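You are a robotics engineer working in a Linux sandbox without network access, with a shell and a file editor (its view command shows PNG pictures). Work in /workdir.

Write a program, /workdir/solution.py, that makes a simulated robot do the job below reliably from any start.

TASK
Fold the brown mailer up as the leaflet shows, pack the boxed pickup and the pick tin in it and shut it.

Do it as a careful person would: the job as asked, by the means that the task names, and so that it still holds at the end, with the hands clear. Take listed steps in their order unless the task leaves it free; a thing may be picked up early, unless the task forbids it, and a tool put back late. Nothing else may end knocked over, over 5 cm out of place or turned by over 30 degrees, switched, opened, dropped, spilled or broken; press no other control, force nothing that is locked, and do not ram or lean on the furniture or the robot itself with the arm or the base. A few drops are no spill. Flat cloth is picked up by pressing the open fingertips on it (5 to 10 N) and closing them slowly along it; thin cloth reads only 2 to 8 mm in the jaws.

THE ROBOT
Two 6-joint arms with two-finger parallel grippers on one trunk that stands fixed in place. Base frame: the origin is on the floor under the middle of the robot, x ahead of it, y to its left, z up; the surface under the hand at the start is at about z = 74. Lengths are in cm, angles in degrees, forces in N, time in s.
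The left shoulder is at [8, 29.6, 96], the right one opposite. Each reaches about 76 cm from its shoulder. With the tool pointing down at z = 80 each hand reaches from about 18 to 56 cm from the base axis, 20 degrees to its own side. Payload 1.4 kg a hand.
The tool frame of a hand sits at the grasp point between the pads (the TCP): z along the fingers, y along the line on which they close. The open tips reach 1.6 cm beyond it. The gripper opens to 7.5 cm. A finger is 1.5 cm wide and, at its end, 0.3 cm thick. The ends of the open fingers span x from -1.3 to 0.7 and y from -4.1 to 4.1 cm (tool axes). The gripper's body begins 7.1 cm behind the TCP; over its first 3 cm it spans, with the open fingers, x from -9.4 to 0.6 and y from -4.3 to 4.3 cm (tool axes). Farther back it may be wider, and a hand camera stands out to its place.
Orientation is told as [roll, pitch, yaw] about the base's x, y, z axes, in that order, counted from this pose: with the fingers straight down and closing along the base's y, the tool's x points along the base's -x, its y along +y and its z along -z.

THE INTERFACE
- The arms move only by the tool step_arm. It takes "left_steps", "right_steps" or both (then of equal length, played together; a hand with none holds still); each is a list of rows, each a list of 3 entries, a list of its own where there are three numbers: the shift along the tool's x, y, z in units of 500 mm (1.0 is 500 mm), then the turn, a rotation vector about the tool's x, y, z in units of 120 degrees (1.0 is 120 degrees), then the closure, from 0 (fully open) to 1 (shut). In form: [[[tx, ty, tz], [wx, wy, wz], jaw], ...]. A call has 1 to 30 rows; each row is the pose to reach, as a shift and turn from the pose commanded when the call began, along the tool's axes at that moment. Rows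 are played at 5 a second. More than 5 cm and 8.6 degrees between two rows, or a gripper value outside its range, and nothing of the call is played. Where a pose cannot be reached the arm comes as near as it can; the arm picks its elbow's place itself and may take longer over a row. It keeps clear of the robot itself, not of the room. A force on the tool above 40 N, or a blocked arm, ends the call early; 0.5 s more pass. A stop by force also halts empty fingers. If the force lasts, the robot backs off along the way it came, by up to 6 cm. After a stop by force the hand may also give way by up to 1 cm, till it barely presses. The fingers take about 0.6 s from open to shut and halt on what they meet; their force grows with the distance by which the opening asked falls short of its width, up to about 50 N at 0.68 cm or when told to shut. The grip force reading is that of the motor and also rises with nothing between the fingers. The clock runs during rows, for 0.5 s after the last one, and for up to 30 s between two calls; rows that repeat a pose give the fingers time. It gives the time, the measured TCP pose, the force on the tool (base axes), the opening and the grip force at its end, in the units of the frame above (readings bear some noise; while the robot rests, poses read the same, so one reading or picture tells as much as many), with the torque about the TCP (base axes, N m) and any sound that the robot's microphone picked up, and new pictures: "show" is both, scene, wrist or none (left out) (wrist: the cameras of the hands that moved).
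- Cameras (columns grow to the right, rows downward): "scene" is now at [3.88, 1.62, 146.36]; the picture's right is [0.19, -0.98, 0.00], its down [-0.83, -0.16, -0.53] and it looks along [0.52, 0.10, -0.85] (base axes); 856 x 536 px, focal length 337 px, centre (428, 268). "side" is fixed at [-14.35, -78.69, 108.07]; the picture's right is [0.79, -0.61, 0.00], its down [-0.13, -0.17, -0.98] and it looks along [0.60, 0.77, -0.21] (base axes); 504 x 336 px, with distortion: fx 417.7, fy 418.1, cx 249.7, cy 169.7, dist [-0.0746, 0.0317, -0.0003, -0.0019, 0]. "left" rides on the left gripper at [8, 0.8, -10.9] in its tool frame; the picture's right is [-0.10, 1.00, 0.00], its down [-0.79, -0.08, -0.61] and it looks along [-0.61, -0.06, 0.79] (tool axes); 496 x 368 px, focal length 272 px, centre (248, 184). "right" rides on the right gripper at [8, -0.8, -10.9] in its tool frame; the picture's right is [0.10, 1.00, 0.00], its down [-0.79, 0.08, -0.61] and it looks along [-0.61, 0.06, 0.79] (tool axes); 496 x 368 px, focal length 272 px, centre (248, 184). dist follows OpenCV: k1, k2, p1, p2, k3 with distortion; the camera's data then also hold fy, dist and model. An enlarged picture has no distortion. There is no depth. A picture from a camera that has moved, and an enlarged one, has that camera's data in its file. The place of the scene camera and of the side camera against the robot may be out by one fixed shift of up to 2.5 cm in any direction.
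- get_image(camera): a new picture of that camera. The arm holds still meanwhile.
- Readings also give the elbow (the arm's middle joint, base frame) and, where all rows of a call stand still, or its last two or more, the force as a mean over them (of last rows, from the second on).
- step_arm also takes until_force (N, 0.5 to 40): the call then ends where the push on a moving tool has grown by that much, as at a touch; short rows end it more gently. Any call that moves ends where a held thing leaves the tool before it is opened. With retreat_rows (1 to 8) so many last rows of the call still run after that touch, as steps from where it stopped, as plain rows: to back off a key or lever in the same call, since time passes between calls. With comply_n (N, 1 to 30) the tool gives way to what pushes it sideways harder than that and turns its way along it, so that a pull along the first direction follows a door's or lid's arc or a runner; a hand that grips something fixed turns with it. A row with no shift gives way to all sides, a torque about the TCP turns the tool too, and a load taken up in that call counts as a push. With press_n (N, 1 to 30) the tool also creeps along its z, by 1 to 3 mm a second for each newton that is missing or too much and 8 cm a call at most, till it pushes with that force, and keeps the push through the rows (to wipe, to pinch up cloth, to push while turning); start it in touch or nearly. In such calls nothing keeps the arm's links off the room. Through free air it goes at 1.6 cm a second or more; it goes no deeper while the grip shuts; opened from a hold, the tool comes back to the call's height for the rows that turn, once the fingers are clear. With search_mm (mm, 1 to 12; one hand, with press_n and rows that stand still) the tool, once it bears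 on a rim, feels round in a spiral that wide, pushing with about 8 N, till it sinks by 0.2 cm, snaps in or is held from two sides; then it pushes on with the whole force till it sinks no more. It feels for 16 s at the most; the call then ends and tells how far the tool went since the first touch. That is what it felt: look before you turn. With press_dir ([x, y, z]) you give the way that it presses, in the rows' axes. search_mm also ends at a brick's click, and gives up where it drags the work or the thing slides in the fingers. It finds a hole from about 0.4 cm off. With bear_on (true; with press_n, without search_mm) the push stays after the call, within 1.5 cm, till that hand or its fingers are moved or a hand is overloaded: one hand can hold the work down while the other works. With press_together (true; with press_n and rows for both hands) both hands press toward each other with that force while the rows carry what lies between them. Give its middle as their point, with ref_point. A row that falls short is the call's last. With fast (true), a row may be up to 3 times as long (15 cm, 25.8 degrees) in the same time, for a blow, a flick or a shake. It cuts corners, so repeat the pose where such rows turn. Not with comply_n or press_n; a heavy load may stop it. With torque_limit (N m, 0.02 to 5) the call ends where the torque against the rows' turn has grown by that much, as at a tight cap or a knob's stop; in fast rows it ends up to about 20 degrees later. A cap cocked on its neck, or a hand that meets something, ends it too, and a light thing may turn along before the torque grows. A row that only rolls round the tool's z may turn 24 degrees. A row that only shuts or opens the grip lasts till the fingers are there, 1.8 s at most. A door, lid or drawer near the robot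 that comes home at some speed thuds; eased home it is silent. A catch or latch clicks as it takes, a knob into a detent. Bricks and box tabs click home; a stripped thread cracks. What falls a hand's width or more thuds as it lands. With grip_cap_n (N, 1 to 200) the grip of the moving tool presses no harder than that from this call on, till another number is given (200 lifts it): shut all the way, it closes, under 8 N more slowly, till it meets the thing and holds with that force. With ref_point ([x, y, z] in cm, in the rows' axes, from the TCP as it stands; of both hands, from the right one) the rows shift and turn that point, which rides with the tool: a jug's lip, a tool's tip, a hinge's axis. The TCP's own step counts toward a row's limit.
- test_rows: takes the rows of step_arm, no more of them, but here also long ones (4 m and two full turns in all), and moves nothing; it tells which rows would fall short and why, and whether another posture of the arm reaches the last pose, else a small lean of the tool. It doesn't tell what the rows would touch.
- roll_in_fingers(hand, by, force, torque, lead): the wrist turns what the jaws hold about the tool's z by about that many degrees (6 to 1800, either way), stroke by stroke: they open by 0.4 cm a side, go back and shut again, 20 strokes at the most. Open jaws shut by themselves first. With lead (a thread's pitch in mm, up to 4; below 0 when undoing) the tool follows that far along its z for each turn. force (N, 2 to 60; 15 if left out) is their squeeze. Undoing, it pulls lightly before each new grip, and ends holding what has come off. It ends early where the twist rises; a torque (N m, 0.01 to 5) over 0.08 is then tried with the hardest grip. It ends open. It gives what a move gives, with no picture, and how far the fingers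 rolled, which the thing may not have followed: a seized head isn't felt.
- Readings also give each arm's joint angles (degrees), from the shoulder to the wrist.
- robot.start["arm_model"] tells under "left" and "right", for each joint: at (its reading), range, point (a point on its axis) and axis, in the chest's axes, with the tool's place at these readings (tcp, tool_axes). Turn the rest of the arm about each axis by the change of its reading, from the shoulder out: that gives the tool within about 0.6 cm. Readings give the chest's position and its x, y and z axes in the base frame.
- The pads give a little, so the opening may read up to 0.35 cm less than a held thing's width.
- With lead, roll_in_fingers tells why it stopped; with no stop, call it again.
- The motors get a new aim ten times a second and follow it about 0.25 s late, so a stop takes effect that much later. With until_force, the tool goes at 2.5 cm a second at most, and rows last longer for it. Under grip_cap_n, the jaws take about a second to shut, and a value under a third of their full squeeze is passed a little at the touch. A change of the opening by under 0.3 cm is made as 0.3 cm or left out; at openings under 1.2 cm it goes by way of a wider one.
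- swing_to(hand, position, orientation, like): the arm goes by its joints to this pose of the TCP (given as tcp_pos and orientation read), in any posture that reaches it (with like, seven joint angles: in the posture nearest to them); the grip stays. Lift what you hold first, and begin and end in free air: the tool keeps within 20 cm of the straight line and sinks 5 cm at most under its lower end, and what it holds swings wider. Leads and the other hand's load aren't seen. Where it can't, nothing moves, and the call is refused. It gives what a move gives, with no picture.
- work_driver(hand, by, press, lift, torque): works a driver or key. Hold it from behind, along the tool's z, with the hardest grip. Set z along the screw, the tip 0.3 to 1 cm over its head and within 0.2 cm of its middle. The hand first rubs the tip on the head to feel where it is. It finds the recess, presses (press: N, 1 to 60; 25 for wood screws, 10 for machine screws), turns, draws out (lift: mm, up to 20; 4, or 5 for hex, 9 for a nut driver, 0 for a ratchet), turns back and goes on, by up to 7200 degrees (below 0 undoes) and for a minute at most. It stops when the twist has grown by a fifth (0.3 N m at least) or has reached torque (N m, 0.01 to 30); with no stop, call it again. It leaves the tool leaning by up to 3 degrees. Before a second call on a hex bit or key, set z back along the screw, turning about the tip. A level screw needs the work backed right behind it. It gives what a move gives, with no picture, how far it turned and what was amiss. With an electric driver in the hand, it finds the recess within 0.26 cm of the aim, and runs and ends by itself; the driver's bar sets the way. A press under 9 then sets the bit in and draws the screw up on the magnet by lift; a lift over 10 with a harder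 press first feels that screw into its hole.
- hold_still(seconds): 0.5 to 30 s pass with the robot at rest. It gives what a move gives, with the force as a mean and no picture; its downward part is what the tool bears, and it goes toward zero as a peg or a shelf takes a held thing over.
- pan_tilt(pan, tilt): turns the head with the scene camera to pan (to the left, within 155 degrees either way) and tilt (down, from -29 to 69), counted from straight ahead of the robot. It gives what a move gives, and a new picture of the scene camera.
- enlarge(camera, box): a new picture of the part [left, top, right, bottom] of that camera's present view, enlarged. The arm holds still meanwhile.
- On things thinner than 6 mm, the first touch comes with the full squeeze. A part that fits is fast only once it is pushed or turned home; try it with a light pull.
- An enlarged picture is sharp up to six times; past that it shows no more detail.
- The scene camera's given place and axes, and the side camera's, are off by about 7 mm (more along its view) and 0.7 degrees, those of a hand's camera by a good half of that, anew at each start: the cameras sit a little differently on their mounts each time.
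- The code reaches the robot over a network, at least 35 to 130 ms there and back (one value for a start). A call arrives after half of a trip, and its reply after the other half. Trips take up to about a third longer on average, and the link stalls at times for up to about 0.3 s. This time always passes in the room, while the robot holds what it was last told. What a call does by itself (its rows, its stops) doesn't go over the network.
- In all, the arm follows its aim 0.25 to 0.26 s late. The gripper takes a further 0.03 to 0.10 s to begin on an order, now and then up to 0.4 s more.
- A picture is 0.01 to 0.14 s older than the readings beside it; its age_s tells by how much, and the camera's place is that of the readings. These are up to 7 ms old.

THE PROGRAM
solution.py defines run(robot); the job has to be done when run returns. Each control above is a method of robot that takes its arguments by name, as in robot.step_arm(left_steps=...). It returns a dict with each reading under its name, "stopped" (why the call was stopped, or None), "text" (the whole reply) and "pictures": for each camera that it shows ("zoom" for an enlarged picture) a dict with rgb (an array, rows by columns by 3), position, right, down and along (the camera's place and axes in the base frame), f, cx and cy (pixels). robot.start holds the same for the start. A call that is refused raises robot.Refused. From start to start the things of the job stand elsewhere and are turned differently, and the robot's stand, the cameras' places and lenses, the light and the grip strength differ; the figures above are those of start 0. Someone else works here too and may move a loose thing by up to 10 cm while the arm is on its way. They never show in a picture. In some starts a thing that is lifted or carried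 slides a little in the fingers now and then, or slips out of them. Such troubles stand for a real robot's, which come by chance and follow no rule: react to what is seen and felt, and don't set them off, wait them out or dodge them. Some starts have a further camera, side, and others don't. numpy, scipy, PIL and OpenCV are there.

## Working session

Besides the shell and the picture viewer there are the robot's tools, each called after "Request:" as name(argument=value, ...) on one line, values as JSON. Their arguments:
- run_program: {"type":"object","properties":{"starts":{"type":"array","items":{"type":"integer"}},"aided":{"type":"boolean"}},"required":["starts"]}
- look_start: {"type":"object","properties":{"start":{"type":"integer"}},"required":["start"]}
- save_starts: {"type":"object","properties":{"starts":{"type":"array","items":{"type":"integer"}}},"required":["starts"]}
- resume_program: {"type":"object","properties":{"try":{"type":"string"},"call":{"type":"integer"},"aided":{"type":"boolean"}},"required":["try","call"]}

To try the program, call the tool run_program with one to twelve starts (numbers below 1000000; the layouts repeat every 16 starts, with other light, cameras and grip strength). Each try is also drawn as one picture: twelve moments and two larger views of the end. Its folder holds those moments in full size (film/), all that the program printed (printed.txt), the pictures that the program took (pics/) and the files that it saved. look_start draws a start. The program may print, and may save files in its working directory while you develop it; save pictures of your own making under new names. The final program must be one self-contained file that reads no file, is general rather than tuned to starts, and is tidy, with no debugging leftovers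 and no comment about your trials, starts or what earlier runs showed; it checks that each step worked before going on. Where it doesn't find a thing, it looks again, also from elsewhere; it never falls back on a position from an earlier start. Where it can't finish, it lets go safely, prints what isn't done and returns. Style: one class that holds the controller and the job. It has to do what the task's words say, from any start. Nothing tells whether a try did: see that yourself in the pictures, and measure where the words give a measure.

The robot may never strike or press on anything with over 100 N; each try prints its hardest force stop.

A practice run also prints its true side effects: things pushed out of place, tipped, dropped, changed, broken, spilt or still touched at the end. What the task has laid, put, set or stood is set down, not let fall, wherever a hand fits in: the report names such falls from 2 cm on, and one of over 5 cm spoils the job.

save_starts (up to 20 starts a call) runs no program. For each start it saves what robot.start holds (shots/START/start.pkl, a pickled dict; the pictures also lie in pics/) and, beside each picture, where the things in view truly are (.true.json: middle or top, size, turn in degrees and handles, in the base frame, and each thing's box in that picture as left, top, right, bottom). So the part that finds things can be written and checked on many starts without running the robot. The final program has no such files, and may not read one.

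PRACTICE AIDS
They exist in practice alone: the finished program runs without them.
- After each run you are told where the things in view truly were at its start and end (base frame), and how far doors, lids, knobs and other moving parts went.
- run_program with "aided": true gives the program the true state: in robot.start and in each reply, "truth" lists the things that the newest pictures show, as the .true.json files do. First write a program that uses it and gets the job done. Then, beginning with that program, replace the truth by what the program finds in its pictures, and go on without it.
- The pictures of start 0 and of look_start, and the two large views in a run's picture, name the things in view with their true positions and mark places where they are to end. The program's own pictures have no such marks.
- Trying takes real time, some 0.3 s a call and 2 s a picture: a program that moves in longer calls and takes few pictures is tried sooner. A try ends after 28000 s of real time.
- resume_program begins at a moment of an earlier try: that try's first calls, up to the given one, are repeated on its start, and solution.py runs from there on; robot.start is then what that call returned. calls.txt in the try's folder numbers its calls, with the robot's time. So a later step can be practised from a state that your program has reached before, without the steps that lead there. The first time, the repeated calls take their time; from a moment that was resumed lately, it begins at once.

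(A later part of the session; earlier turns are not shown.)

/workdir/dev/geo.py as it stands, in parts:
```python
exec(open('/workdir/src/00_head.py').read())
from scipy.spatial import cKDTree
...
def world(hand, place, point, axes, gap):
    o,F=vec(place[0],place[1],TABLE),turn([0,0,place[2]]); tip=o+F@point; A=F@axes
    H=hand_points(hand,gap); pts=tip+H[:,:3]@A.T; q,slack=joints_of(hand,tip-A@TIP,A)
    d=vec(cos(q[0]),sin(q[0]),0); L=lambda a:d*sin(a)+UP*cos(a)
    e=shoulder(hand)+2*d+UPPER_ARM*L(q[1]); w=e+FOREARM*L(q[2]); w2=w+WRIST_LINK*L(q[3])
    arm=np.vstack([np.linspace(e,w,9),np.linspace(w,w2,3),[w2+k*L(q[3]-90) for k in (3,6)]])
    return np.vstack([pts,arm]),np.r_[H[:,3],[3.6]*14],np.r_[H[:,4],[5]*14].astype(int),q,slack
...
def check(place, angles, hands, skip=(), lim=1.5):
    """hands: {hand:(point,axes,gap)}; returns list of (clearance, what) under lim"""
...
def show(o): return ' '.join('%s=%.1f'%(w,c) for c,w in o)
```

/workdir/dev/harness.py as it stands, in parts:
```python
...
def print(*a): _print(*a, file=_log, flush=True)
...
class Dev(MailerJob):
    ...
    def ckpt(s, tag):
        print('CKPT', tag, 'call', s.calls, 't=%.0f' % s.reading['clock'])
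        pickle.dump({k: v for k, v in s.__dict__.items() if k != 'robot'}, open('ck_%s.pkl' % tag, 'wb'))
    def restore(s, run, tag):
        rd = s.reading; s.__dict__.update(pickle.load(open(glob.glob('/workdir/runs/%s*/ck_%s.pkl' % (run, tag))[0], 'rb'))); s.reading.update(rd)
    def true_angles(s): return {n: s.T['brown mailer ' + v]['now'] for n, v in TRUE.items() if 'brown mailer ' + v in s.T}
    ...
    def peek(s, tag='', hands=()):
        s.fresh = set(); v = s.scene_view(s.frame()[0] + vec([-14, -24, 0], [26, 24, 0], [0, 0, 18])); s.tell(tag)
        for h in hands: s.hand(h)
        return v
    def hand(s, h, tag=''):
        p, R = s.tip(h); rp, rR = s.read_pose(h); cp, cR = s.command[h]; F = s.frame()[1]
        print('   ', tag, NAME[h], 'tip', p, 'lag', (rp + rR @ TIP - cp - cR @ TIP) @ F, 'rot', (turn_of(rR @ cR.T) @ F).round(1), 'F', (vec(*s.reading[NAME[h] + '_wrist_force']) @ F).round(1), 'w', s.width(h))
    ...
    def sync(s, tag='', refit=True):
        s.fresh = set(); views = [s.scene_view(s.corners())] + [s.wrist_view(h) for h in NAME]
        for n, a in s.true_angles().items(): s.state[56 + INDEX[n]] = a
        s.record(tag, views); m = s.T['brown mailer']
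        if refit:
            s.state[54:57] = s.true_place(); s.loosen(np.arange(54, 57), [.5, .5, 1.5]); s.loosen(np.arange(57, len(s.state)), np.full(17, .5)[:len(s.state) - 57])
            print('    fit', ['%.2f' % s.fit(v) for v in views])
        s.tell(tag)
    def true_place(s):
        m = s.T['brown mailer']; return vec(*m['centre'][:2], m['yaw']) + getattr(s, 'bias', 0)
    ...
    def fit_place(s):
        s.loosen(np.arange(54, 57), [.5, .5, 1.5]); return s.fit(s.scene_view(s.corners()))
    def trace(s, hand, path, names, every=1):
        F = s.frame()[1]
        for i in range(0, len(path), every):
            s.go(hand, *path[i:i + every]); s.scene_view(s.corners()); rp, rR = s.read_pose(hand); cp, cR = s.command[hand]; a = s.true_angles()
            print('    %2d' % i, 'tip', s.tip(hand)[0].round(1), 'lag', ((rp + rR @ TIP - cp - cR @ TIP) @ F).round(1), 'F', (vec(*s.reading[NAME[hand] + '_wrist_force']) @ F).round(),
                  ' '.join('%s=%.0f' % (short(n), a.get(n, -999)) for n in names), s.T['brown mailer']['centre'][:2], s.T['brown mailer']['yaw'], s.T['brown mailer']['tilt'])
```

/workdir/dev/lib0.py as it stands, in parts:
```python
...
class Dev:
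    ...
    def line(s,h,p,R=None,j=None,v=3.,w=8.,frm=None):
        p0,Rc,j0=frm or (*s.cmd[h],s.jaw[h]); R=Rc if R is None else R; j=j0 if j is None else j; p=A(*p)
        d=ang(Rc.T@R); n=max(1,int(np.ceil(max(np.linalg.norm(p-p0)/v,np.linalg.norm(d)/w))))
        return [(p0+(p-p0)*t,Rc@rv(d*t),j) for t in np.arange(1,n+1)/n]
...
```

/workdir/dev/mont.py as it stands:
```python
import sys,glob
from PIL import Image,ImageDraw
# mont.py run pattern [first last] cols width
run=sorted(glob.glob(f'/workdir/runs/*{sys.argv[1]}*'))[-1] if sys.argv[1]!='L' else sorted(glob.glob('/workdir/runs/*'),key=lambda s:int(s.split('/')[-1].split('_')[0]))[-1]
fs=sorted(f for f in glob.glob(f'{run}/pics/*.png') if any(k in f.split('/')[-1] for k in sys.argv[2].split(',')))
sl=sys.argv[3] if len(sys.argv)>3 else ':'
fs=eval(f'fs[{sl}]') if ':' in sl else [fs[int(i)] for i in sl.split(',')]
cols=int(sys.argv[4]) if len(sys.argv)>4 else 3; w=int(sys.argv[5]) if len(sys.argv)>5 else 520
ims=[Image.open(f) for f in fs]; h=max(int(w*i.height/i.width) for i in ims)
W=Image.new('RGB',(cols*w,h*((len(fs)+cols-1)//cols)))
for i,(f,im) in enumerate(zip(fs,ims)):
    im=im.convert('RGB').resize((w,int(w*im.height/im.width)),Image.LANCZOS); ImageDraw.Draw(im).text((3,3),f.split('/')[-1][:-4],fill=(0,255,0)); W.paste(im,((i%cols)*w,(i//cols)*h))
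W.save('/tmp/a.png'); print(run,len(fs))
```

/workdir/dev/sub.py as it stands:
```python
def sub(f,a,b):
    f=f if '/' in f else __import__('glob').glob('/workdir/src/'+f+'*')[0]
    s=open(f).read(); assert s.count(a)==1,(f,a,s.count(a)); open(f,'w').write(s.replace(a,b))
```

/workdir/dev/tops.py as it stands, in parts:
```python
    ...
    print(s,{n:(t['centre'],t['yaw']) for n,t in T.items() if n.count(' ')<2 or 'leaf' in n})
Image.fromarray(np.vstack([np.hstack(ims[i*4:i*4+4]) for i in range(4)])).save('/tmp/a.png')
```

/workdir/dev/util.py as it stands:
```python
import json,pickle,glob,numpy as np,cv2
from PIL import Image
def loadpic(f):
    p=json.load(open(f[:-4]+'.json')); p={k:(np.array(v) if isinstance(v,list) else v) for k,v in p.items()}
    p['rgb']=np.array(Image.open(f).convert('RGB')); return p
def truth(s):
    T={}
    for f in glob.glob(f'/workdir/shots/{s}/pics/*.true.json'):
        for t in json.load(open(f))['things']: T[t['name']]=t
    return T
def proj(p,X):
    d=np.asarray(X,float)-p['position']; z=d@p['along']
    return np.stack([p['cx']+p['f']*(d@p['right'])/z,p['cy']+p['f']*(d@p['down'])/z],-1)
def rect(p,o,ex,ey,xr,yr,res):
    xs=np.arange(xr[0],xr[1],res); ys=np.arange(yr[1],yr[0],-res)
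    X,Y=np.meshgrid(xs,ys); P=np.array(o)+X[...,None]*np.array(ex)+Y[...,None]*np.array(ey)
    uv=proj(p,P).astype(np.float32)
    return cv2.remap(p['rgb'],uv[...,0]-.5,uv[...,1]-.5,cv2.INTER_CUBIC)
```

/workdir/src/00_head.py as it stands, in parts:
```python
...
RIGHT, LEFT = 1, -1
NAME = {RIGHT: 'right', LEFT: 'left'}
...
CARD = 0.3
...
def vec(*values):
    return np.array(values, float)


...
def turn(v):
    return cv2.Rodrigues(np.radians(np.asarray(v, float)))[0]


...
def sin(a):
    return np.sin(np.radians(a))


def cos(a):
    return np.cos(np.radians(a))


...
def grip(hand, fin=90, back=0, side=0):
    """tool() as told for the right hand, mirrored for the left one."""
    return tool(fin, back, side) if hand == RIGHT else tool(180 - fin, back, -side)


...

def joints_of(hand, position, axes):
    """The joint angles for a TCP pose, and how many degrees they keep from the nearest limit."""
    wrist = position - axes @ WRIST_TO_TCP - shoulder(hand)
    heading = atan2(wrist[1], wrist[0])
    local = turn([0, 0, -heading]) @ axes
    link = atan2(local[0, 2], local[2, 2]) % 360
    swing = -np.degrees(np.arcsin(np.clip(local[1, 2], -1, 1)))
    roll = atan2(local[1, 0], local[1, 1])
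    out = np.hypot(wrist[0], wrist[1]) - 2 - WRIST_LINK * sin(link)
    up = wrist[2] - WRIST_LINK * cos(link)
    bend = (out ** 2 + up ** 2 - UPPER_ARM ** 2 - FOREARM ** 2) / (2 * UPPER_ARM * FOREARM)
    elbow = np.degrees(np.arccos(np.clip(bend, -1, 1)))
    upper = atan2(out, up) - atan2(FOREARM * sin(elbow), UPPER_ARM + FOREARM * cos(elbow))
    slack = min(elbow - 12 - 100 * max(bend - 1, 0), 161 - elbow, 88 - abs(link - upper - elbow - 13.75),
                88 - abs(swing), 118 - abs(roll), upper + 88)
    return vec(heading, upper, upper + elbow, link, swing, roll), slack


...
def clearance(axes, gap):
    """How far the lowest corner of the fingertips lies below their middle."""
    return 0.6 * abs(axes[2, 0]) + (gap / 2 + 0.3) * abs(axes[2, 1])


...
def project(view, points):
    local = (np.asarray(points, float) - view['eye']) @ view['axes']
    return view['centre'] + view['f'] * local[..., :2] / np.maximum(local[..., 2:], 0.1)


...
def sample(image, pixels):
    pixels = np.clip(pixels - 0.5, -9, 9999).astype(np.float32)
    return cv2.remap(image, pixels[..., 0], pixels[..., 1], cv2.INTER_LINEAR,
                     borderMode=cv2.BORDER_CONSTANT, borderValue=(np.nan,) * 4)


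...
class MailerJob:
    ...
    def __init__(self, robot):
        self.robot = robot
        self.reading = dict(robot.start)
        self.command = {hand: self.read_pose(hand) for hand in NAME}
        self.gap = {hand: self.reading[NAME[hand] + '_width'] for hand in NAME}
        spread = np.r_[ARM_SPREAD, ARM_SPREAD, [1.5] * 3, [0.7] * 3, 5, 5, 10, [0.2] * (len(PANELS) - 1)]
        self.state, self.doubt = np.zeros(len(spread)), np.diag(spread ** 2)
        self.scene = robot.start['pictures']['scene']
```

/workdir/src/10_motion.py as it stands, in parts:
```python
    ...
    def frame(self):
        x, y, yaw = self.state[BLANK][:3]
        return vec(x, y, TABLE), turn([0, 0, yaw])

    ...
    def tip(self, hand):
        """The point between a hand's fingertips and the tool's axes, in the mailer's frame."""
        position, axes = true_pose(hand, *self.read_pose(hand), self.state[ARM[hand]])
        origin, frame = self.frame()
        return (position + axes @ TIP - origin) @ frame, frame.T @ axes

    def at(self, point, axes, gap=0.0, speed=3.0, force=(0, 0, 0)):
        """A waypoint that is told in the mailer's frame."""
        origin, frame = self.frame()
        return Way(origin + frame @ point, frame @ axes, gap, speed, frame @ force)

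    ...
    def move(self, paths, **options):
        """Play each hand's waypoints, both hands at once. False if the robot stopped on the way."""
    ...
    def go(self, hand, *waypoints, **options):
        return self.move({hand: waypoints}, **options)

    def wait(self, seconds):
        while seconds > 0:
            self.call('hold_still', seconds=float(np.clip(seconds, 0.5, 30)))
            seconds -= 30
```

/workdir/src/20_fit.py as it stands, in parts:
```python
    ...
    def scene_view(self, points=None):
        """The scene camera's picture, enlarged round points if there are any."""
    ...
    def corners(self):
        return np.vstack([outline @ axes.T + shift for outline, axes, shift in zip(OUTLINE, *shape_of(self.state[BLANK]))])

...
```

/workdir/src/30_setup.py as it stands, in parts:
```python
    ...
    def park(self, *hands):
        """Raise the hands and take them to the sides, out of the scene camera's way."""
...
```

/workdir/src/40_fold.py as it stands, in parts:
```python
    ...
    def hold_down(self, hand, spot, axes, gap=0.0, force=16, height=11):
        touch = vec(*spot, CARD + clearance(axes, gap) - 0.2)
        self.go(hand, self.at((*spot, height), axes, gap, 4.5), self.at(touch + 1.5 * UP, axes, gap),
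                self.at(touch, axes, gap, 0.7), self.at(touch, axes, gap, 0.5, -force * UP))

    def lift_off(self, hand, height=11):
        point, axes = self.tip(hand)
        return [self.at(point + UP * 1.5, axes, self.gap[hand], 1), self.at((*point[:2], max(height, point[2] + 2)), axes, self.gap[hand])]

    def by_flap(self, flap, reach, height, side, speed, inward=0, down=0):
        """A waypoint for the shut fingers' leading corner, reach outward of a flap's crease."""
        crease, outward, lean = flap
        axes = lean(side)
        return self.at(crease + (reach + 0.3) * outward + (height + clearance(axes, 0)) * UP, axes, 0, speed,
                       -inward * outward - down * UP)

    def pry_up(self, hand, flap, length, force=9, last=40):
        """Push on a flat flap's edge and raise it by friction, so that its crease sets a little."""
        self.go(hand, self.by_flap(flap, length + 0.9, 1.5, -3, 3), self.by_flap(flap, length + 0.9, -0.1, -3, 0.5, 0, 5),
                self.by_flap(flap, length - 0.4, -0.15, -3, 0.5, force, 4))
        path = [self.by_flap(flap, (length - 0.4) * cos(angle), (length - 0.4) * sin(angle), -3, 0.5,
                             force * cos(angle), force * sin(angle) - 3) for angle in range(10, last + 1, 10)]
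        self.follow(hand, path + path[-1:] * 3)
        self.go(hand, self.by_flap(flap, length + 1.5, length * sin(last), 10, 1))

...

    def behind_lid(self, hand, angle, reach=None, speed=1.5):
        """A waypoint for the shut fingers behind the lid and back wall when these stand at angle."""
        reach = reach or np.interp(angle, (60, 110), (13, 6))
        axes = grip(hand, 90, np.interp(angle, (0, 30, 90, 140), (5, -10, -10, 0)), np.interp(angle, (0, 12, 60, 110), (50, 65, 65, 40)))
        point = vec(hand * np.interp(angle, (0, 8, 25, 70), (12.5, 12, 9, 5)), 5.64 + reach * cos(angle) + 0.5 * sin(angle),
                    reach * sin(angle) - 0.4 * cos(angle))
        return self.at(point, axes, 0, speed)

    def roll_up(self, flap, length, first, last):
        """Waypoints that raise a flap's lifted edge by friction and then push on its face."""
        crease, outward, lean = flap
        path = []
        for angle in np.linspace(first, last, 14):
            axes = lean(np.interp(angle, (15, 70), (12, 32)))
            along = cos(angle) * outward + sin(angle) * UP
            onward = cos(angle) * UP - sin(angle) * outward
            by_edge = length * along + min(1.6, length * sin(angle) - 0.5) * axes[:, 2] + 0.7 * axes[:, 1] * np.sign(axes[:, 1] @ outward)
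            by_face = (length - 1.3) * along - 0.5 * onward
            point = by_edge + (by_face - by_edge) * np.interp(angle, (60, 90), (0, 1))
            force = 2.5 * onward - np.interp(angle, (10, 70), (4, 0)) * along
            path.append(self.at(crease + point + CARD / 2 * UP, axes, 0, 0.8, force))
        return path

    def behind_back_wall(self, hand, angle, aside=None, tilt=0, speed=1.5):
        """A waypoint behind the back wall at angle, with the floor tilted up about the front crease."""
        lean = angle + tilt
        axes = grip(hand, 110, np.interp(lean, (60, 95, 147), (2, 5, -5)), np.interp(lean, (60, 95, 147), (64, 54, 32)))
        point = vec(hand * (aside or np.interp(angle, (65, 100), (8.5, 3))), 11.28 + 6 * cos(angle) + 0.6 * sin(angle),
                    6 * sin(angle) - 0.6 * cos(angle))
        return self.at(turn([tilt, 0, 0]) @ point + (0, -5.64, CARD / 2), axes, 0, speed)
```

```bash
cd /workdir; dev/l
```

```text
== runs/029_start13
30 -3 9 0.15 0 bite [  2.77 -12.36   0.44] end [ 1.69 -8.65  2.83] F [-1. -0. -2.] front -0.0 [37.5, -0.3]
30 -3 13 0.5 0 bite [ 1.62 -6.89  1.62] end [ 1.11 -6.31  3.49] F [-1.  1. -3.] front -0.0 [37.5, -0.3]
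30 -10 9 0.5 0 bite [  2.69 -12.3    0.47] end [ 1.65 -9.16  2.36] F [-1. -0. -1.] front 0.1 [37.5, -0.3]
30 -10 13 0.15 0 bite [  2.71 -11.71   0.46] end [ 1.09 -6.26  2.89] F [-0.  0. -2.] front -0.0 [37.9, -0.3]
15 -3 13 0.15 0 bite [ 1.02 -7.08  1.19] end [ 0.91 -6.75  2.75] F [ 1. -1. -0.] front -0.0 [37.9, -0.1]
SHORT 132 right hand o(row 13: the arm would meet the other arm; short by 0.4 cm and 1.0 degrees)
abort      t=182 [37.9, -0.1, 74.1] -86.0 0 front=1 back=52 tuck?=-2 Rbe=1 Rw=17
     right tip [  2.49 -12.52   0.35] lag [-0.02  1.83 -1.72] rot [-5.8  0.2  0.4] F [-0.1 -4.   1. ] w 0.0
     left tip [ 2.06  2.14 -0.16] lag [2.74 0.69 2.21] rot [ 0.2 -7.7  0.1] F [-2.2  0.  27.4] w 0.0
```

View /workdir/start0/pics/000_side.png

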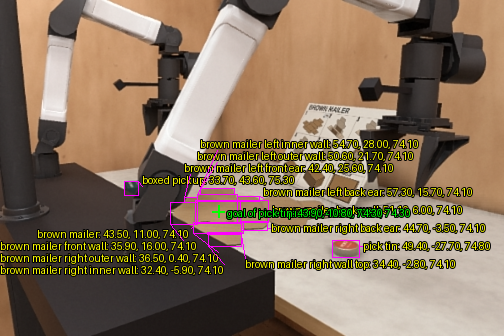

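```bash
cd /workdir; cat > dev/e13.py <<'EOF'
def run(robot):
    d=Dev(robot); d.restore('026','slid'); h=RIGHT; L=6.81; d.strict=0
    for i,(back,side,f,sp,gap) in enumerate(((30,-3,9,.15,0),(30,-3,9,.5,0),(30,-8,9,.3,0),(30,3,9,.3,0),(22,-3,9,.3,0),(22,-3,12,.3,0),(22,-3,7,.3,0),(38,-3,9,.3,0),
          (30,10,9,.3,7.5),(22,10,9,.3,7.5),(30,18,9,.3,7.5),(30,8,7,.3,4))):
        if i%4==0:
            if i: d.go(-h,*d.lift_off(-h,3))
            d.hold_down(-h,(2.5*h,3),grip(-h,180,33,8),force=22,height=11 if i==0 else 3)
        d.state[54:57]=d.true_place(); d.fit_place()
        A=grip(h,180,back,-side); off=A[:,1]*np.sign(A[1,1])*gap/2
        def W(r,z,speed,inw,dn): return d.at(vec(2.5,-5.64-r-(0 if gap else .3),z+clearance(A,0))+off,A,gap,speed,vec(0,inw,-dn))
        d.go(h,W(L+.6,3 if i else 9,4,0,0),W(L+.6,1.5,3,0,0),W(L+.6,-.1,.5,0,14),W(L-.4,-.1,.7,f,14))
        z0=d.tip(h)[0]-off
        d.go(h,W(L-.4,-.1,.2,f,5))
        z1=d.tip(h)[0]-off
        d.go(h,W(L-.4,.2,sp,f,-.5),W(L-.45,.8,sp*1.5,f,-.5),W(L-.55,1.4,.5,f,0)); d.scene_view(d.corners())
        print(back,side,f,sp,gap,'bite',z0[1:],z1[1:],'end',(d.tip(h)[0]-off)[1:],'F',(vec(*d.reading['right_wrist_force'])@d.frame()[1]).round(),'front',d.true_angles()['front'],d.T['brown mailer']['centre'][:2])
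        d.go(h,W(L+1.5,2,1,0,0))
EOF
dev/mk e13
```

```text
(no output)
```

Request:
resume_program(try="026_start13", call=101, aided=true)

```text
start 13: the program ran to its end; ended at 267 s after 77 calls; force stops 4, the hardest at 42 N; side effects: none; picture: runs/030_start13/film.png
truly, at the start (base frame, cm): brown mailer middle [35.2, -3.3, 74.1], turned -79.0 degrees; boxed pickup middle [46.8, 24.4, 75.3], turned -12.0 degrees; brown mailer inside top [35.6, -3.2, 74.3], turned -79.0 degrees; pick tin middle [36.5, -35.6, 74.8], turned 139.0 degrees; brown mailer left outer wall middle [32.9, 9.3, 74.1], turned to -0.0 degrees (shut 90.0, open 0.0); brown mailer left wall top middle [32.2, 13.0, 74.1], turned to 0.0 degrees (shut 90.0, open 0.0); brown mailer left front ear middle [24.3, 6.4, 74.1], turned to -0.0 degrees (shut 90.0, open 0.0); brown mailer left inner wall middle [31.5, 16.6, 74.1], turned to 0.0 degrees (shut 90.0, open 0.0); brown mailer left back ear middle [41.9, 9.6, 74.1], turned to 0.0 degrees (shut 90.0, open 0.0); brown mailer front wall middle [26.3, -5.0, 74.1], turned to 0.0 degrees (shut 90.0, open 0.0); brown mailer back wall middle [44.2, -1.6, 74.1], turned to -0.0 degrees (shut 90.0, open 0.0); brown mailer right wall top middle [38.3, -19.6, 74.1], turned to 0.0 degrees (shut 90.0, open 0.0); brown mailer right inner wall middle [38.9, -23.3, 74.1], turned to 0.0 degrees (shut 90.0, open 0.0); brown mailer right front ear middle [28.5, -16.3, 74.1], turned to -0.0 degrees (shut 90.0, open 0.0); brown mailer right outer wall middle [37.6, -15.9, 74.1], turned to -0.0 degrees (shut 90.0, open 0.0); brown mailer left lid wing middle [51.0, 10.6, 74.1], turned to 0.0 degrees (shut 90.0, open 0.0)
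truly, at the end (base frame, cm): brown mailer middle [41.2, 0.1, 74.2], turned -85.0 degrees; boxed pickup middle [49.4, 25.1, 75.3], turned -7.0 degrees; brown mailer inside top [41.6, 0.1, 74.3], turned -85.0 degrees; pick tin middle [36.5, -35.6, 74.8], turned 139.0 degrees; brown mailer front wall middle [32.2, -0.7, 74.2], turned to -0.0 degrees (shut 90.0, open 0.0); brown mailer back wall middle [49.0, 0.8, 76.9], turned to 52.0 degrees (shut 90.0, open 0.0); brown mailer right front ear middle [33.3, -12.1, 74.2], turned to 0.0 degrees (shut 90.0, open 0.0); brown mailer right outer wall middle [42.3, -12.7, 74.2], turned to -0.0 degrees (shut 90.0, open 0.0); brown mailer right back ear middle [49.8, -10.7, 76.8], turned to 1.2 degrees (shut 90.0, open 0.0); brown mailer left outer wall middle [40.1, 12.9, 74.2], turned to 0.2 degrees (shut 90.0, open 0.0); brown mailer left back ear middle [47.9, 12.2, 76.8], turned to 0.0 degrees (shut 90.0, open 0.0); brown mailer lid middle [54.5, 1.2, 83.9], turned to -0.5 degrees (shut 90.0, open 0.0); brown mailer left front ear middle [31.3, 10.8, 74.2], turned to 0.0 degrees (shut 90.0, open 0.0); brown mailer right wall top middle [42.6, -16.4, 74.2], turned to 0.1 degrees (shut 90.0, open 0.0); brown mailer right lid wing middle [54.8, -9.4, 84.3], turned to 16.8 degrees (shut 90.0, open 0.0); brown mailer left wall top middle [39.8, 16.6, 74.2], turned to 0.3 degrees (shut 90.0, open 0.0)
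truly, parts that move: brown mailer left outer wall turns from 90 (shut) to 0 (open) degrees: -0 at the start, -0 to 0.3 on the way, 0.2 at the end; brown mailer left wall top turns from 90 (shut) to 0 (open) degrees: 0 at the start, 0 to 0.3 on the way, 0.3 at the end; brown mailer left front ear turns from 90 (shut) to 0 (open) degrees: -0 at the start, -0 to -0 on the way, 0 at the end; brown mailer left inner wall turns from 90 (shut) to 0 (open) degrees: 0 at the start, 0 to 0 on the way, 0 at the end; brown mailer left back ear turns from 90 (shut) to 0 (open) degrees: 0 at the start, 0 to 0 on the way, 0 at the end; brown mailer front wall turns from 90 (shut) to 0 (open) degrees: 0 at the start, 0 to 10.9 on the way, -0 at the end; brown mailer back wall turns from 90 (shut) to 0 (open) degrees: -0 at the start, -0 to 52 on the way, 52 at the end; brown mailer right wall top turns from 90 (shut) to 0 (open) degrees: 0 at the start, 0 to 0.1 on the way, 0.1 at the end
```

```bash
cd /workdir; dev/l
```

```text
== runs/030_start13
30 -3 9 0.15 0 bite [-13.59   0.19] [-13.09   0.26] end [-8.7   2.88] F [-1.  0. -3.] front 0.1 [37.6, -0.3]
30 -3 9 0.5 0 bite [-13.68   0.2 ] [-12.35   0.3 ] end [-8.74  2.71] F [-1.  0. -1.] front -0.0 [37.7, -0.3]
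30 -8 9 0.3 0 bite [-13.3   0.2] [-12.34   0.3 ] end [-12.14   1.7 ] F [ 2. -7. -3.] front 10.9 [37.8, -0.3]
30 3 9 0.3 0 bite [-13.95   0.14] [-13.91   0.25] end [-8.42  3.15] F [-0. -0. -2.] front -0.0 [38.0, -0.2]
22 -3 9 0.3 0 bite [-12.44   0.17] [-12.4    0.22] end [-8.87  2.5 ] F [-1.  0. -1.] front -0.0 [37.9, -0.1]
22 -3 12 0.3 0 bite [-12.29   0.17] [-12.27   0.23] end [-7.68  2.75] F [ 1. -0. -2.] front 0.0 [37.9, -0.1]
22 -3 7 0.3 0 bite [-13.51   0.14] [-12.41   0.25] end [-9.64  2.34] F [ 0. -2.  1.] front 0.2 [38.0, -0.1]
STOP 150 stopped in row 3 (left hand): the force on the tool passed its limit at 40 N (the readings are from after the stop); the commanded pose is now the measured one
38 -3 9 0.3 0 bite [-13.81   0.2 ] [-13.61   0.31] end [-12.87   0.4 ] F [-1.  1. -1.] front 0.0 [38.2, -0.2]
STOP 158 stopped in row 6 (left hand): the force on the tool passed its limit at 40 N (the readings are from after the stop); the commanded pose is now the measured one
30 10 9 0.3 7.5 bite [-13.34  -0.11] [-13.23  -0.01] end [-12.67   0.22] F [-0. -0. -1.] front 0.0 [38.4, -0.1]
22 10 9 0.3 7.5 bite [-13.17  -0.1 ] [-13.12   0.01] end [-8.09  3.25] F [-0.  0. -2.] front 0.1 [40.2, 0.2]
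STOP 168 stopped in row 18 (right hand): the force on the tool passed its limit at 42 N (the readings are from after the stop); the commanded pose is now the measured one
STOP 169 stopped in row 22 (right hand): the force on the tool passed its limit at 42 N (the readings are from after the stop); the commanded pose is now the measured one
30 18 9 0.3 7.5 bite [-13.78   0.03] [-13.73  -0.04] end [-8.15  3.69] F [-1.  1. -2.] front 0.0 [40.2, 0.1]
30 8 7 0.3 4 bite [-13.57  -0.33] [-13.36   0.01] end [-8.78  2.67] F [-1.  1. -1.] front -0.0 [41.2, 0.1]
```

```bash
cd /workdir
cat dev/tops.py; python3 - <<'EOF'
import pickle,cv2,numpy as np
exec(open('/workdir/src/00_head.py').read())
ims=[]
for i in range(16):
    s=pickle.load(open(f'/workdir/shots/{i}/start.pkl','rb')); p=s['pictures']['scene']
    v={'eye':vec(*p['position']),'axes':np.stack([p[k] for k in ('right','down','along')],1),'f':p['f'],'centre':vec(p['cx'],p['cy'])}
    k=3; xs=np.arange(85,5,-1/k); ys=np.arange(60,-60,-1/k); X,Y=np.meshgrid(xs,ys,indexing='ij')
    im=np.nan_to_num(sample(p['rgb'].astype(np.float32),project(v,np.dstack([X,Y,0*X+74])))).astype(np.uint8).copy()
    for x in (20,40,60,80): cv2.line(im,(0,(85-x)*k),(360,(85-x)*k),(0,255,255),1)
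    for y in (-30,0,30): cv2.line(im,((60-y)*k,0),((60-y)*k,240),(0,255,255),1)
    cv2.putText(im,str(i),(3,16),0,.6,(255,0,0),2); ims.append(im)
cv2.imwrite('/tmp/a.png',np.vstack([np.hstack(ims[r*4:r*4+4]) for r in range(4)])[...,::-1])
EOF
```

```text
import sys; sys.path.insert(0,'dev')
from util import *
ims=[]
for s in range(16):
    p=loadpic(f'shots/{s}/pics/000_scene.png'); T=truth(s)
    im=np.ascontiguousarray(rect(p,[0,0,74],[0,-1,0],[1,0,0],(-70,70),(0,95),.35))
    px=lambda x,y:(int((70-y)/.35),int((95-x)/.35))
    for x in (15,56): cv2.line(im,px(x,70),px(x,-70),(0,255,255),1)
    for y in (30,-30): cv2.circle(im,px(6,y),int(52/.35),(0,160,0),1)
    for n,t in T.items():
        if n in('boxed pickup','pick tin','brown mailer') or 'leaf' in n: cv2.circle(im,px(*t['centre'][:2]),3,(255,0,255),-1)
    cv2.putText(im,str(s),(5,20),0,.7,(0,255,0),2); ims.append(im)
    print(s,{n:(t['centre'],t['yaw']) for n,t in T.items() if n.count(' ')<2 or 'leaf' in n})
Image.fromarray(np.vstack([np.hstack(ims[i*4:i*4+4]) for i in range(4)])).save('/tmp/a.png')
```

View /tmp/a.png

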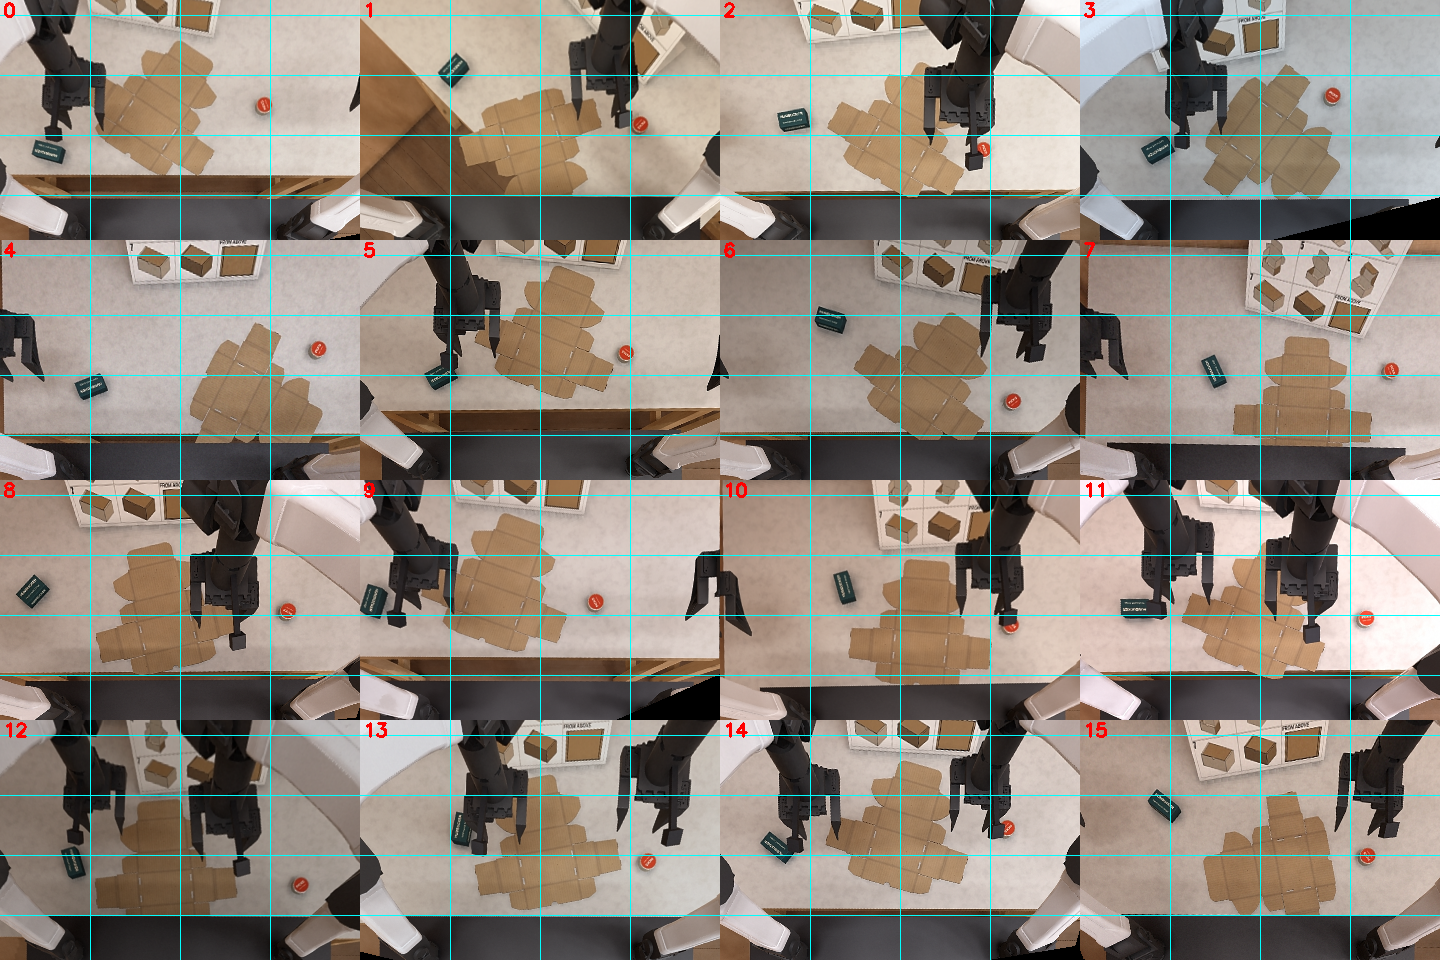

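```bash
cd /workdir; python3 - <<'EOF'
s=open('src/40_fold.py').read()
i=s.index('    def behind_lid'); j=s.index('    def roll_up'); 
s=s[:i]+'''    def behind_lid(self, hand, angle, tilt=0, aside=9.2, speed=1.5):
        """A waypoint for the shut fingers behind the lid, with the back wall at angle and the floor
        tilted up about the front crease. The lid's own crease gives a little."""
        lean = angle + tilt
        axes = grip(hand, 100, np.interp(lean, (0, 30, 90, 140), (10, 3, 0, -5)), np.interp(lean, (0, 20, 60, 110, 140), (55, 62, 62, 45, 35)))
        lid = angle + min(8, 0.3 * lean)
        point = vec(hand * aside, 11.28 + 6.9 * cos(angle) + 6.2 * cos(lid) + 0.4 * sin(lid), 6.9 * sin(angle) + 6.2 * sin(lid) - 0.4 * cos(lid))
        point = turn([tilt, 0, 0]) @ point + (0, -5.64, CARD / 2)
        return self.at(np.maximum(point, (-99, -99, 0.5)), axes, 0, speed)

'''+s[j:]
i=s.index('    def behind_back_wall'); s=s[:i].rstrip()+'\n'
open('src/40_fold.py','w').write(s)
exec(open('dev/sub.py').read())
sub('40','''        self.go(hand, self.by_flap(flap, length + 0.9, 1.5, -3, 3), self.by_flap(flap, length + 0.9, -0.1, -3, 0.5, 0, 5),
                self.by_flap(flap, length - 0.4, -0.15, -3, 0.5, force, 4))''','''        self.go(hand, self.by_flap(flap, length + 0.7, 1.5, -5, 3), self.by_flap(flap, length + 0.7, -0.1, -5, 0.5, 0, 11),
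                self.by_flap(flap, length - 0.4, -0.1, -5, 0.7, force, 11), self.by_flap(flap, length - 0.4, -0.1, -5, 0.25, force, 3))''')
sub('40',"sin(angle), -3, 0.5,","sin(angle), -5, 0.4,")
EOF
cat > dev/g5.py <<'EOF'
exec(open('/workdir/dev/geo.py').read())
src=open('/workdir/src/40_fold.py').read()
class J:
    def at(s,p,a,g=0,*k): return (np.array(p,float),a,g)
exec('class K(J):\n'+src); k=K(); h=RIGHT
for x,y,yaw in ((29,0,-90),(33,0,-90),(33,-4,-85),(33,4,-95)):
    print(x,y,yaw,[int(world(h,(x,y,yaw),*k.behind_lid(h,a,t,s))[4]) for a,t,s in ((0,0,15),(0,0,9),(5,15,9),(10,30,9),(12,45,9),(20,0,9),(45,0,9),(60,0,9),(80,0,9),(110,0,9),(145,0,9),(75,0,18))])
for a in (20,45,60,80,105): print(a,show(check((31,0,-90),{'back':a,'lid':7,('wing',h):30,'front':25},{h:k.behind_lid(h,a),-h:(vec(7,-1,.4),grip(-h,180,30,-12),0)},[(h,('wing',h))],2.5)))
for a in (80,110,130,145): print(a,show(check((31,0,-90),{'back':a,'lid':7,('wing',h):25,'front':25},{h:k.behind_lid(h,a),-h:(vec(-18,0,.4),grip(-h,180,40,0),7.5)},[(h,('wing',h))],2.5)))
EOF
python3 dev/g5.py
```

```text
29 0 -90 [32, 33, 25, 25, 25, 25, 25, 25, 32, 43, 42, 22]
33 0 -90 [32, 33, 25, 25, 25, 25, 25, 26, 32, 43, 52, 16]
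33 -4 -85 [3, 20, -3, 1, 4, -13, 5, 10, 20, 31, 46, -1]
33 4 -95 [33, 35, 27, 26, 27, 27, 26, 26, 33, 44, 50, 31]
20 R:lid/tip=0.7
45 R:lid/tip=0.7
60 R:lid/tip=0.7
80 R:lid/tip=0.7
105 L:tuck/arm=-3.7 hands:tip/body=-0.4 L:Rw/body=-0.1 L:lid/body=0.1 R:lid/tip=0.7
80 R:lid/tip=0.7 L:table/camera=2.2
110 R:lid/tip=0.7 L:Lw/body=2.2 L:table/camera=2.2
130 R:lid/tip=0.7 L:Lw/finger=0.8 L:table/camera=2.2
145 R:lid/tip=0.7 L:table/camera=2.2 L:Lw/finger=2.4 R:deck/camera=2.5
```

```bash
cd /workdir; python3 - <<'EOF'
exec(open('dev/sub.py').read())
sub('40',"tilt=0, aside=9.2, speed=1.5","tilt=0, aside=None, speed=1.5")
sub('40',"vec(hand * aside, 11.28","vec(hand * (aside or np.interp(lean, (0, 15), (9.6, 7.5))), 11.28")
sub('40',"def roll_up(self, flap, length, first, last):","def roll_up(self, flap, length, first, last, push=3):")
sub('40',"(10, 70), (4, 0))","(10, 70), (push, 0))")
EOF
cat > dev/e15.py <<'EOF'
def run(robot):
    d=Dev(robot); d.restore('015','slid'); h=RIGHT; N=['front','back','lid',('wing',h)]
    d.hold_down(-h,(.5*h,18.5),grip(-h,90,25,15)); d.fit_place()
    flap=(vec(8.2*h,18.7,0),vec(h,0,0),lambda sd:grip(h,90,15,sd))
    d.go(h,d.by_flap(flap,7,9,0,4.5))
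    for i in range(3):
        d.pry_up(h,flap,5.85,9); d.peek('pried'); d.fit_place()
        if d.true_angles()['wing',h]>6: break
    d.go(h,d.by_flap(flap,7,1.5,40,2),d.by_flap(flap,6.8,.1,40,.7),d.by_flap(flap,4.0,.15,48,.7),d.behind_lid(h,0,speed=.7)); d.peek('under',(h,))
    d.go(-h,*d.lift_off(-h,5))
    d.hold_down(-h,(5*h,-8),grip(-h,180,30,15),height=5); d.peek('held',(-h,)); d.fit_place()
    path=[d.behind_lid(h,min(12,t/2),t) for t in (3,8,15,25,35,45)]
    d.trace(h,path,N,2); d.wait(8); d.go(h,*path[-2:1:-1]); d.peek('down')
    d.go(-h,*d.lift_off(-h,7)); d.peek('free'); d.fit_place()
    d.hold_down(-h,(4*h,-2),grip(-h,180,28,-14),height=7); d.peek('held',(-h,)); d.fit_place()
    d.trace(h,[d.behind_lid(h,a) for a in range(35,106,10)],N,2); d.wait(4)
    d.go(h,*[d.behind_lid(h,a) for a in (90,75,60,48)]); d.peek('rest')
    d.go(-h,*d.lift_off(-h,7)); d.fit_place()
    d.hold_down(-h,(-18.5*h,0),grip(-h,180,38,0),7.5,20,height=7); d.fit_place(); d.peek('hold',(-h,))
    d.trace(h,[d.behind_lid(h,a) for a in range(55,146,10)],N,2); d.hand(-h); d.wait(10)
    d.go(h,*[d.behind_lid(h,a) for a in (135,120,105,90,75)]); d.peek('rest')
    d.go(h,d.behind_lid(h,75,aside=17))
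    d.move({k:d.lift_off(k) for k in NAME}); d.park(); d.sync('B'); d.ckpt('B')
EOF
dev/mk e15
```

```text
(no output)
```

Request:
resume_program(try="015_start13", call=44, aided=true)

```text
start 13: the program ran to its end; ended at 148 s after 64 calls; force stops 0; side effects: none; picture: runs/031_start13/film.png
truly, at the start (base frame, cm): brown mailer middle [35.2, -3.3, 74.1], turned -79.0 degrees; boxed pickup middle [46.8, 24.4, 75.3], turned -12.0 degrees; brown mailer inside top [35.6, -3.2, 74.3], turned -79.0 degrees; pick tin middle [36.5, -35.6, 74.8], turned 139.0 degrees; brown mailer left outer wall middle [32.9, 9.3, 74.1], turned to -0.0 degrees (shut 90.0, open 0.0); brown mailer left wall top middle [32.2, 13.0, 74.1], turned to 0.0 degrees (shut 90.0, open 0.0); brown mailer left front ear middle [24.3, 6.4, 74.1], turned to -0.0 degrees (shut 90.0, open 0.0); brown mailer left inner wall middle [31.5, 16.6, 74.1], turned to 0.0 degrees (shut 90.0, open 0.0); brown mailer left back ear middle [41.9, 9.6, 74.1], turned to 0.0 degrees (shut 90.0, open 0.0); brown mailer front wall middle [26.3, -5.0, 74.1], turned to 0.0 degrees (shut 90.0, open 0.0); brown mailer back wall middle [44.2, -1.6, 74.1], turned to -0.0 degrees (shut 90.0, open 0.0); brown mailer right wall top middle [38.3, -19.6, 74.1], turned to 0.0 degrees (shut 90.0, open 0.0); brown mailer right inner wall middle [38.9, -23.3, 74.1], turned to 0.0 degrees (shut 90.0, open 0.0); brown mailer right front ear middle [28.5, -16.3, 74.1], turned to -0.0 degrees (shut 90.0, open 0.0); brown mailer right outer wall middle [37.6, -15.9, 74.1], turned to -0.0 degrees (shut 90.0, open 0.0); brown mailer left lid wing middle [51.0, 10.6, 74.1], turned to 0.0 degrees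 (shut 90.0, open 0.0)
truly, at the end (base frame, cm): brown mailer middle [27.2, 2.1, 74.2], turned -76.0 degrees; boxed pickup middle [46.8, 24.4, 75.3], turned -12.0 degrees; brown mailer inside top [27.6, 2.2, 74.4], turned -76.0 degrees; pick tin middle [36.5, -35.6, 74.8], turned 139.0 degrees; brown mailer left inner wall middle [22.4, 21.9, 74.2], turned to 0.3 degrees (shut 90.0, open 0.0); brown mailer right inner wall middle [32.0, -17.6, 74.3], turned to -0.0 degrees (shut 90.0, open 0.0); brown mailer left wall top middle [23.3, 18.2, 74.2], turned to -0.3 degrees (shut 90.0, open 0.0); brown mailer left back ear middle [33.2, 15.4, 74.2], turned to 0.7 degrees (shut 90.0, open 0.0); brown mailer right wall top middle [31.1, -14.0, 74.3], turned to -0.0 degrees (shut 90.0, open 0.0); brown mailer left outer wall middle [24.2, 14.6, 74.2], turned to 0.0 degrees (shut 90.0, open 0.0); brown mailer left lid wing middle [42.2, 16.8, 74.2], turned to 0.4 degrees (shut 90.0, open 0.0); brown mailer right front ear middle [21.5, -11.1, 75.5], turned to 0.0 degrees (shut 90.0, open 0.0); brown mailer right outer wall middle [30.2, -10.3, 74.2], turned to 0.3 degrees (shut 90.0, open 0.0); brown mailer left front ear middle [16.0, 11.2, 75.6], turned to 1.3 degrees (shut 90.0, open 0.0); brown mailer right back ear middle [38.6, -7.0, 74.2], turned to 0.0 degrees (shut 90.0, open 0.0); brown mailer back wall middle [36.1, 4.3, 74.2], turned to 1.0 degrees (shut 90.0, open 0.0)
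truly, parts that move: brown mailer left outer wall turns from 90 (shut) to 0 (open) degrees: -0 at the start, -0 to 2.1 on the way, 0 at the end; brown mailer left wall top turns from 90 (shut) to 0 (open) degrees: 0 at the start, -0.4 to 0.3 on the way, -0.3 at the end; brown mailer left front ear turns from 90 (shut) to 0 (open) degrees: -0 at the start, -0 to 1.4 on the way, 1.3 at the end; brown mailer left inner wall turns from 90 (shut) to 0 (open) degrees: 0 at the start, 0 to 0.4 on the way, 0.3 at the end; brown mailer left back ear turns from 90 (shut) to 0 (open) degrees: 0 at the start, 0 to 0.7 on the way, 0.7 at the end; brown mailer front wall turns from 90 (shut) to 0 (open) degrees: 0 at the start, 0 to 44.9 on the way, 21.1 at the end; brown mailer back wall turns from 90 (shut) to 0 (open) degrees: -0 at the start, -0 to 13.7 on the way, 1 at the end; brown mailer right wall top turns from 90 (shut) to 0 (open) degrees: 0 at the start, 0 to 0 on the way, -0 at the end
```

```bash
cd /workdir; dev/l; python3 dev/mont.py L zoom 3:44:2 5 320
```

```text
== runs/031_start13
pried      t=65 [29.3, -0.8, 74.2] -86.0 0 Rw=10
under      t=69 [29.4, -0.8, 74.2] -86.0 0 Rw=39
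     right tip [10.12 19.08  0.26] lag [ 0.52  0.31 -0.25] rot [ 0.3 -1.5 -0.6] F [ 2.3 -4.7  1.9] w 0.0
held       t=76 [28.6, 0.5, 74.2] -82.0 0 Rw=20 Lfe=1
     left tip [ 4.69 -8.03  0.32] lag [ 2.15 -0.17  1.46] rot [-1.7 -5.3  0.1] F [-2.9 -1.1 21.7] w 0.0
     0 tip [ 8.3 18.4  3.9] lag [ 0.4  0.  -0.6] F [ 1. -6. -1.] front=3 back=2 lid=1 Rw=42 [28.0, 0.9] -78.0 3
     2 tip [ 8.  15.1 12.2] lag [ 0.5  0.3 -1. ] F [ 2.  4. -4.] front=22 back=8 lid=4 Rw=39 [27.5, 0.9] -77.0 22
     4 tip [ 7.8  9.4 18.6] lag [ 0.3  0.3 -0.7] F [ 2.  6. -1.] front=44 back=9 lid=4 Rw=29 [26.3, 0.6] -77.0 45
down       t=94 [27.6, 0.9, 76.2] -77.0 21 front=21 back=2 lid=2 Rw=26 Ro=3 Lfe=1 Lo=2
free       t=95 [27.3, 1.4, 76.2] -78.0 20 front=21 back=1 lid=2 Rw=23 Lfe=1 Lo=1
held       t=100 [27.6, 1.6, 74.1] -76.0 0 front=21 back=14 lid=7 Rw=56 Lfe=1
     left tip [ 3.58 -1.98  0.26] lag [2.79 1.84 1.72] rot [ 4.6 -5.8 -0.1] F [-3.2 -0.1 19.5] w 0.0
     0 tip [ 7.6 14.5  9.5] lag [ 0.1 -0.  -0.3] F [ 2.  5. -0.] front=21 back=1 lid=-0 Rw=26 [27.6, 1.6] -76.0 0
     2 tip [ 7.6 10.7 12.2] lag [ 0.1 -0.  -0.1] F [ 1.  6. -0.] front=21 back=1 lid=-0 Rw=26 [27.6, 1.6] -76.0 0
     4 tip [ 7.5  6.3 13.2] lag [ 0.  0. -0.] F [ 1.  5. -1.] front=21 back=1 lid=-0 Rw=26 [27.6, 1.6] -76.0 0
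     6 tip [ 7.6  1.8 12.7] lag [ 0.1 -0.   0.1] F [ 1.  3. -1.] front=21 back=1 lid=-0 Rw=26 [27.6, 1.6] -76.0 0
rest       t=113 [27.6, 1.6, 74.1] -76.0 0 front=21 back=1 Rw=26 Lfe=1
hold       t=119 [27.4, 2.0, 74.2] -76.0 0 front?=21 back=1 Rw=26 Lfe=1
     left tip [-18.96  -0.45   0.19] lag [1.82 0.76 0.88] rot [ 0.6 -5.3  0.4] F [-4.2  2.4 25.2] w 7.49
     0 tip [ 7.6 10.7 12.2] lag [ 0.1 -0.  -0. ] F [ 2.  5. -2.] front=21 back=1 lid=-0 Rw=26 [27.4, 2.0] -76.0 0
     2 tip [ 7.6  6.4 13.2] lag [0.1 0.1 0. ] F [1. 4. 0.] front=21 back=1 lid=-0 Rw=26 [27.4, 2.0] -76.0 0
     4 tip [ 7.6  1.8 12.7] lag [0.1 0.  0. ] F [0. 4. 0.] front=21 back=1 lid=-0 Rw=26 [27.4, 2.0] -76.0 0
     6 tip [ 7.5 -2.3 10.6] lag [ 0. -0.  0.] F [-0. -1. -0.] front=21 back=1 lid=-0 Rw=26 [27.4, 2.0] -76.0 0
     8 tip [ 7.5 -5.3  7.3] lag [-0.   0.1  0.1] F [-0.  1.  0.] front=21 back=1 lid=-0 Rw=26 [27.4, 2.0] -76.0 0
     left tip [-18.96  -0.45   0.2 ] lag [1.82 0.76 0.89] rot [ 0.5 -5.3  0.6] F [-3.8  2.5 25.2] w 7.49
rest       t=140 [27.4, 1.9, 74.2] -76.0 0 front?=21 back=1 Rw=26 Lfe=1
    fit ['0.68', '0.86', '0.65']
B          t=148 [27.2, 2.1, 74.2] -76.0 1 front?=21 back=1 Rw?=26 Lfe=1
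CKPT B call 108 t=148
/workdir/runs/031_start13 13
```

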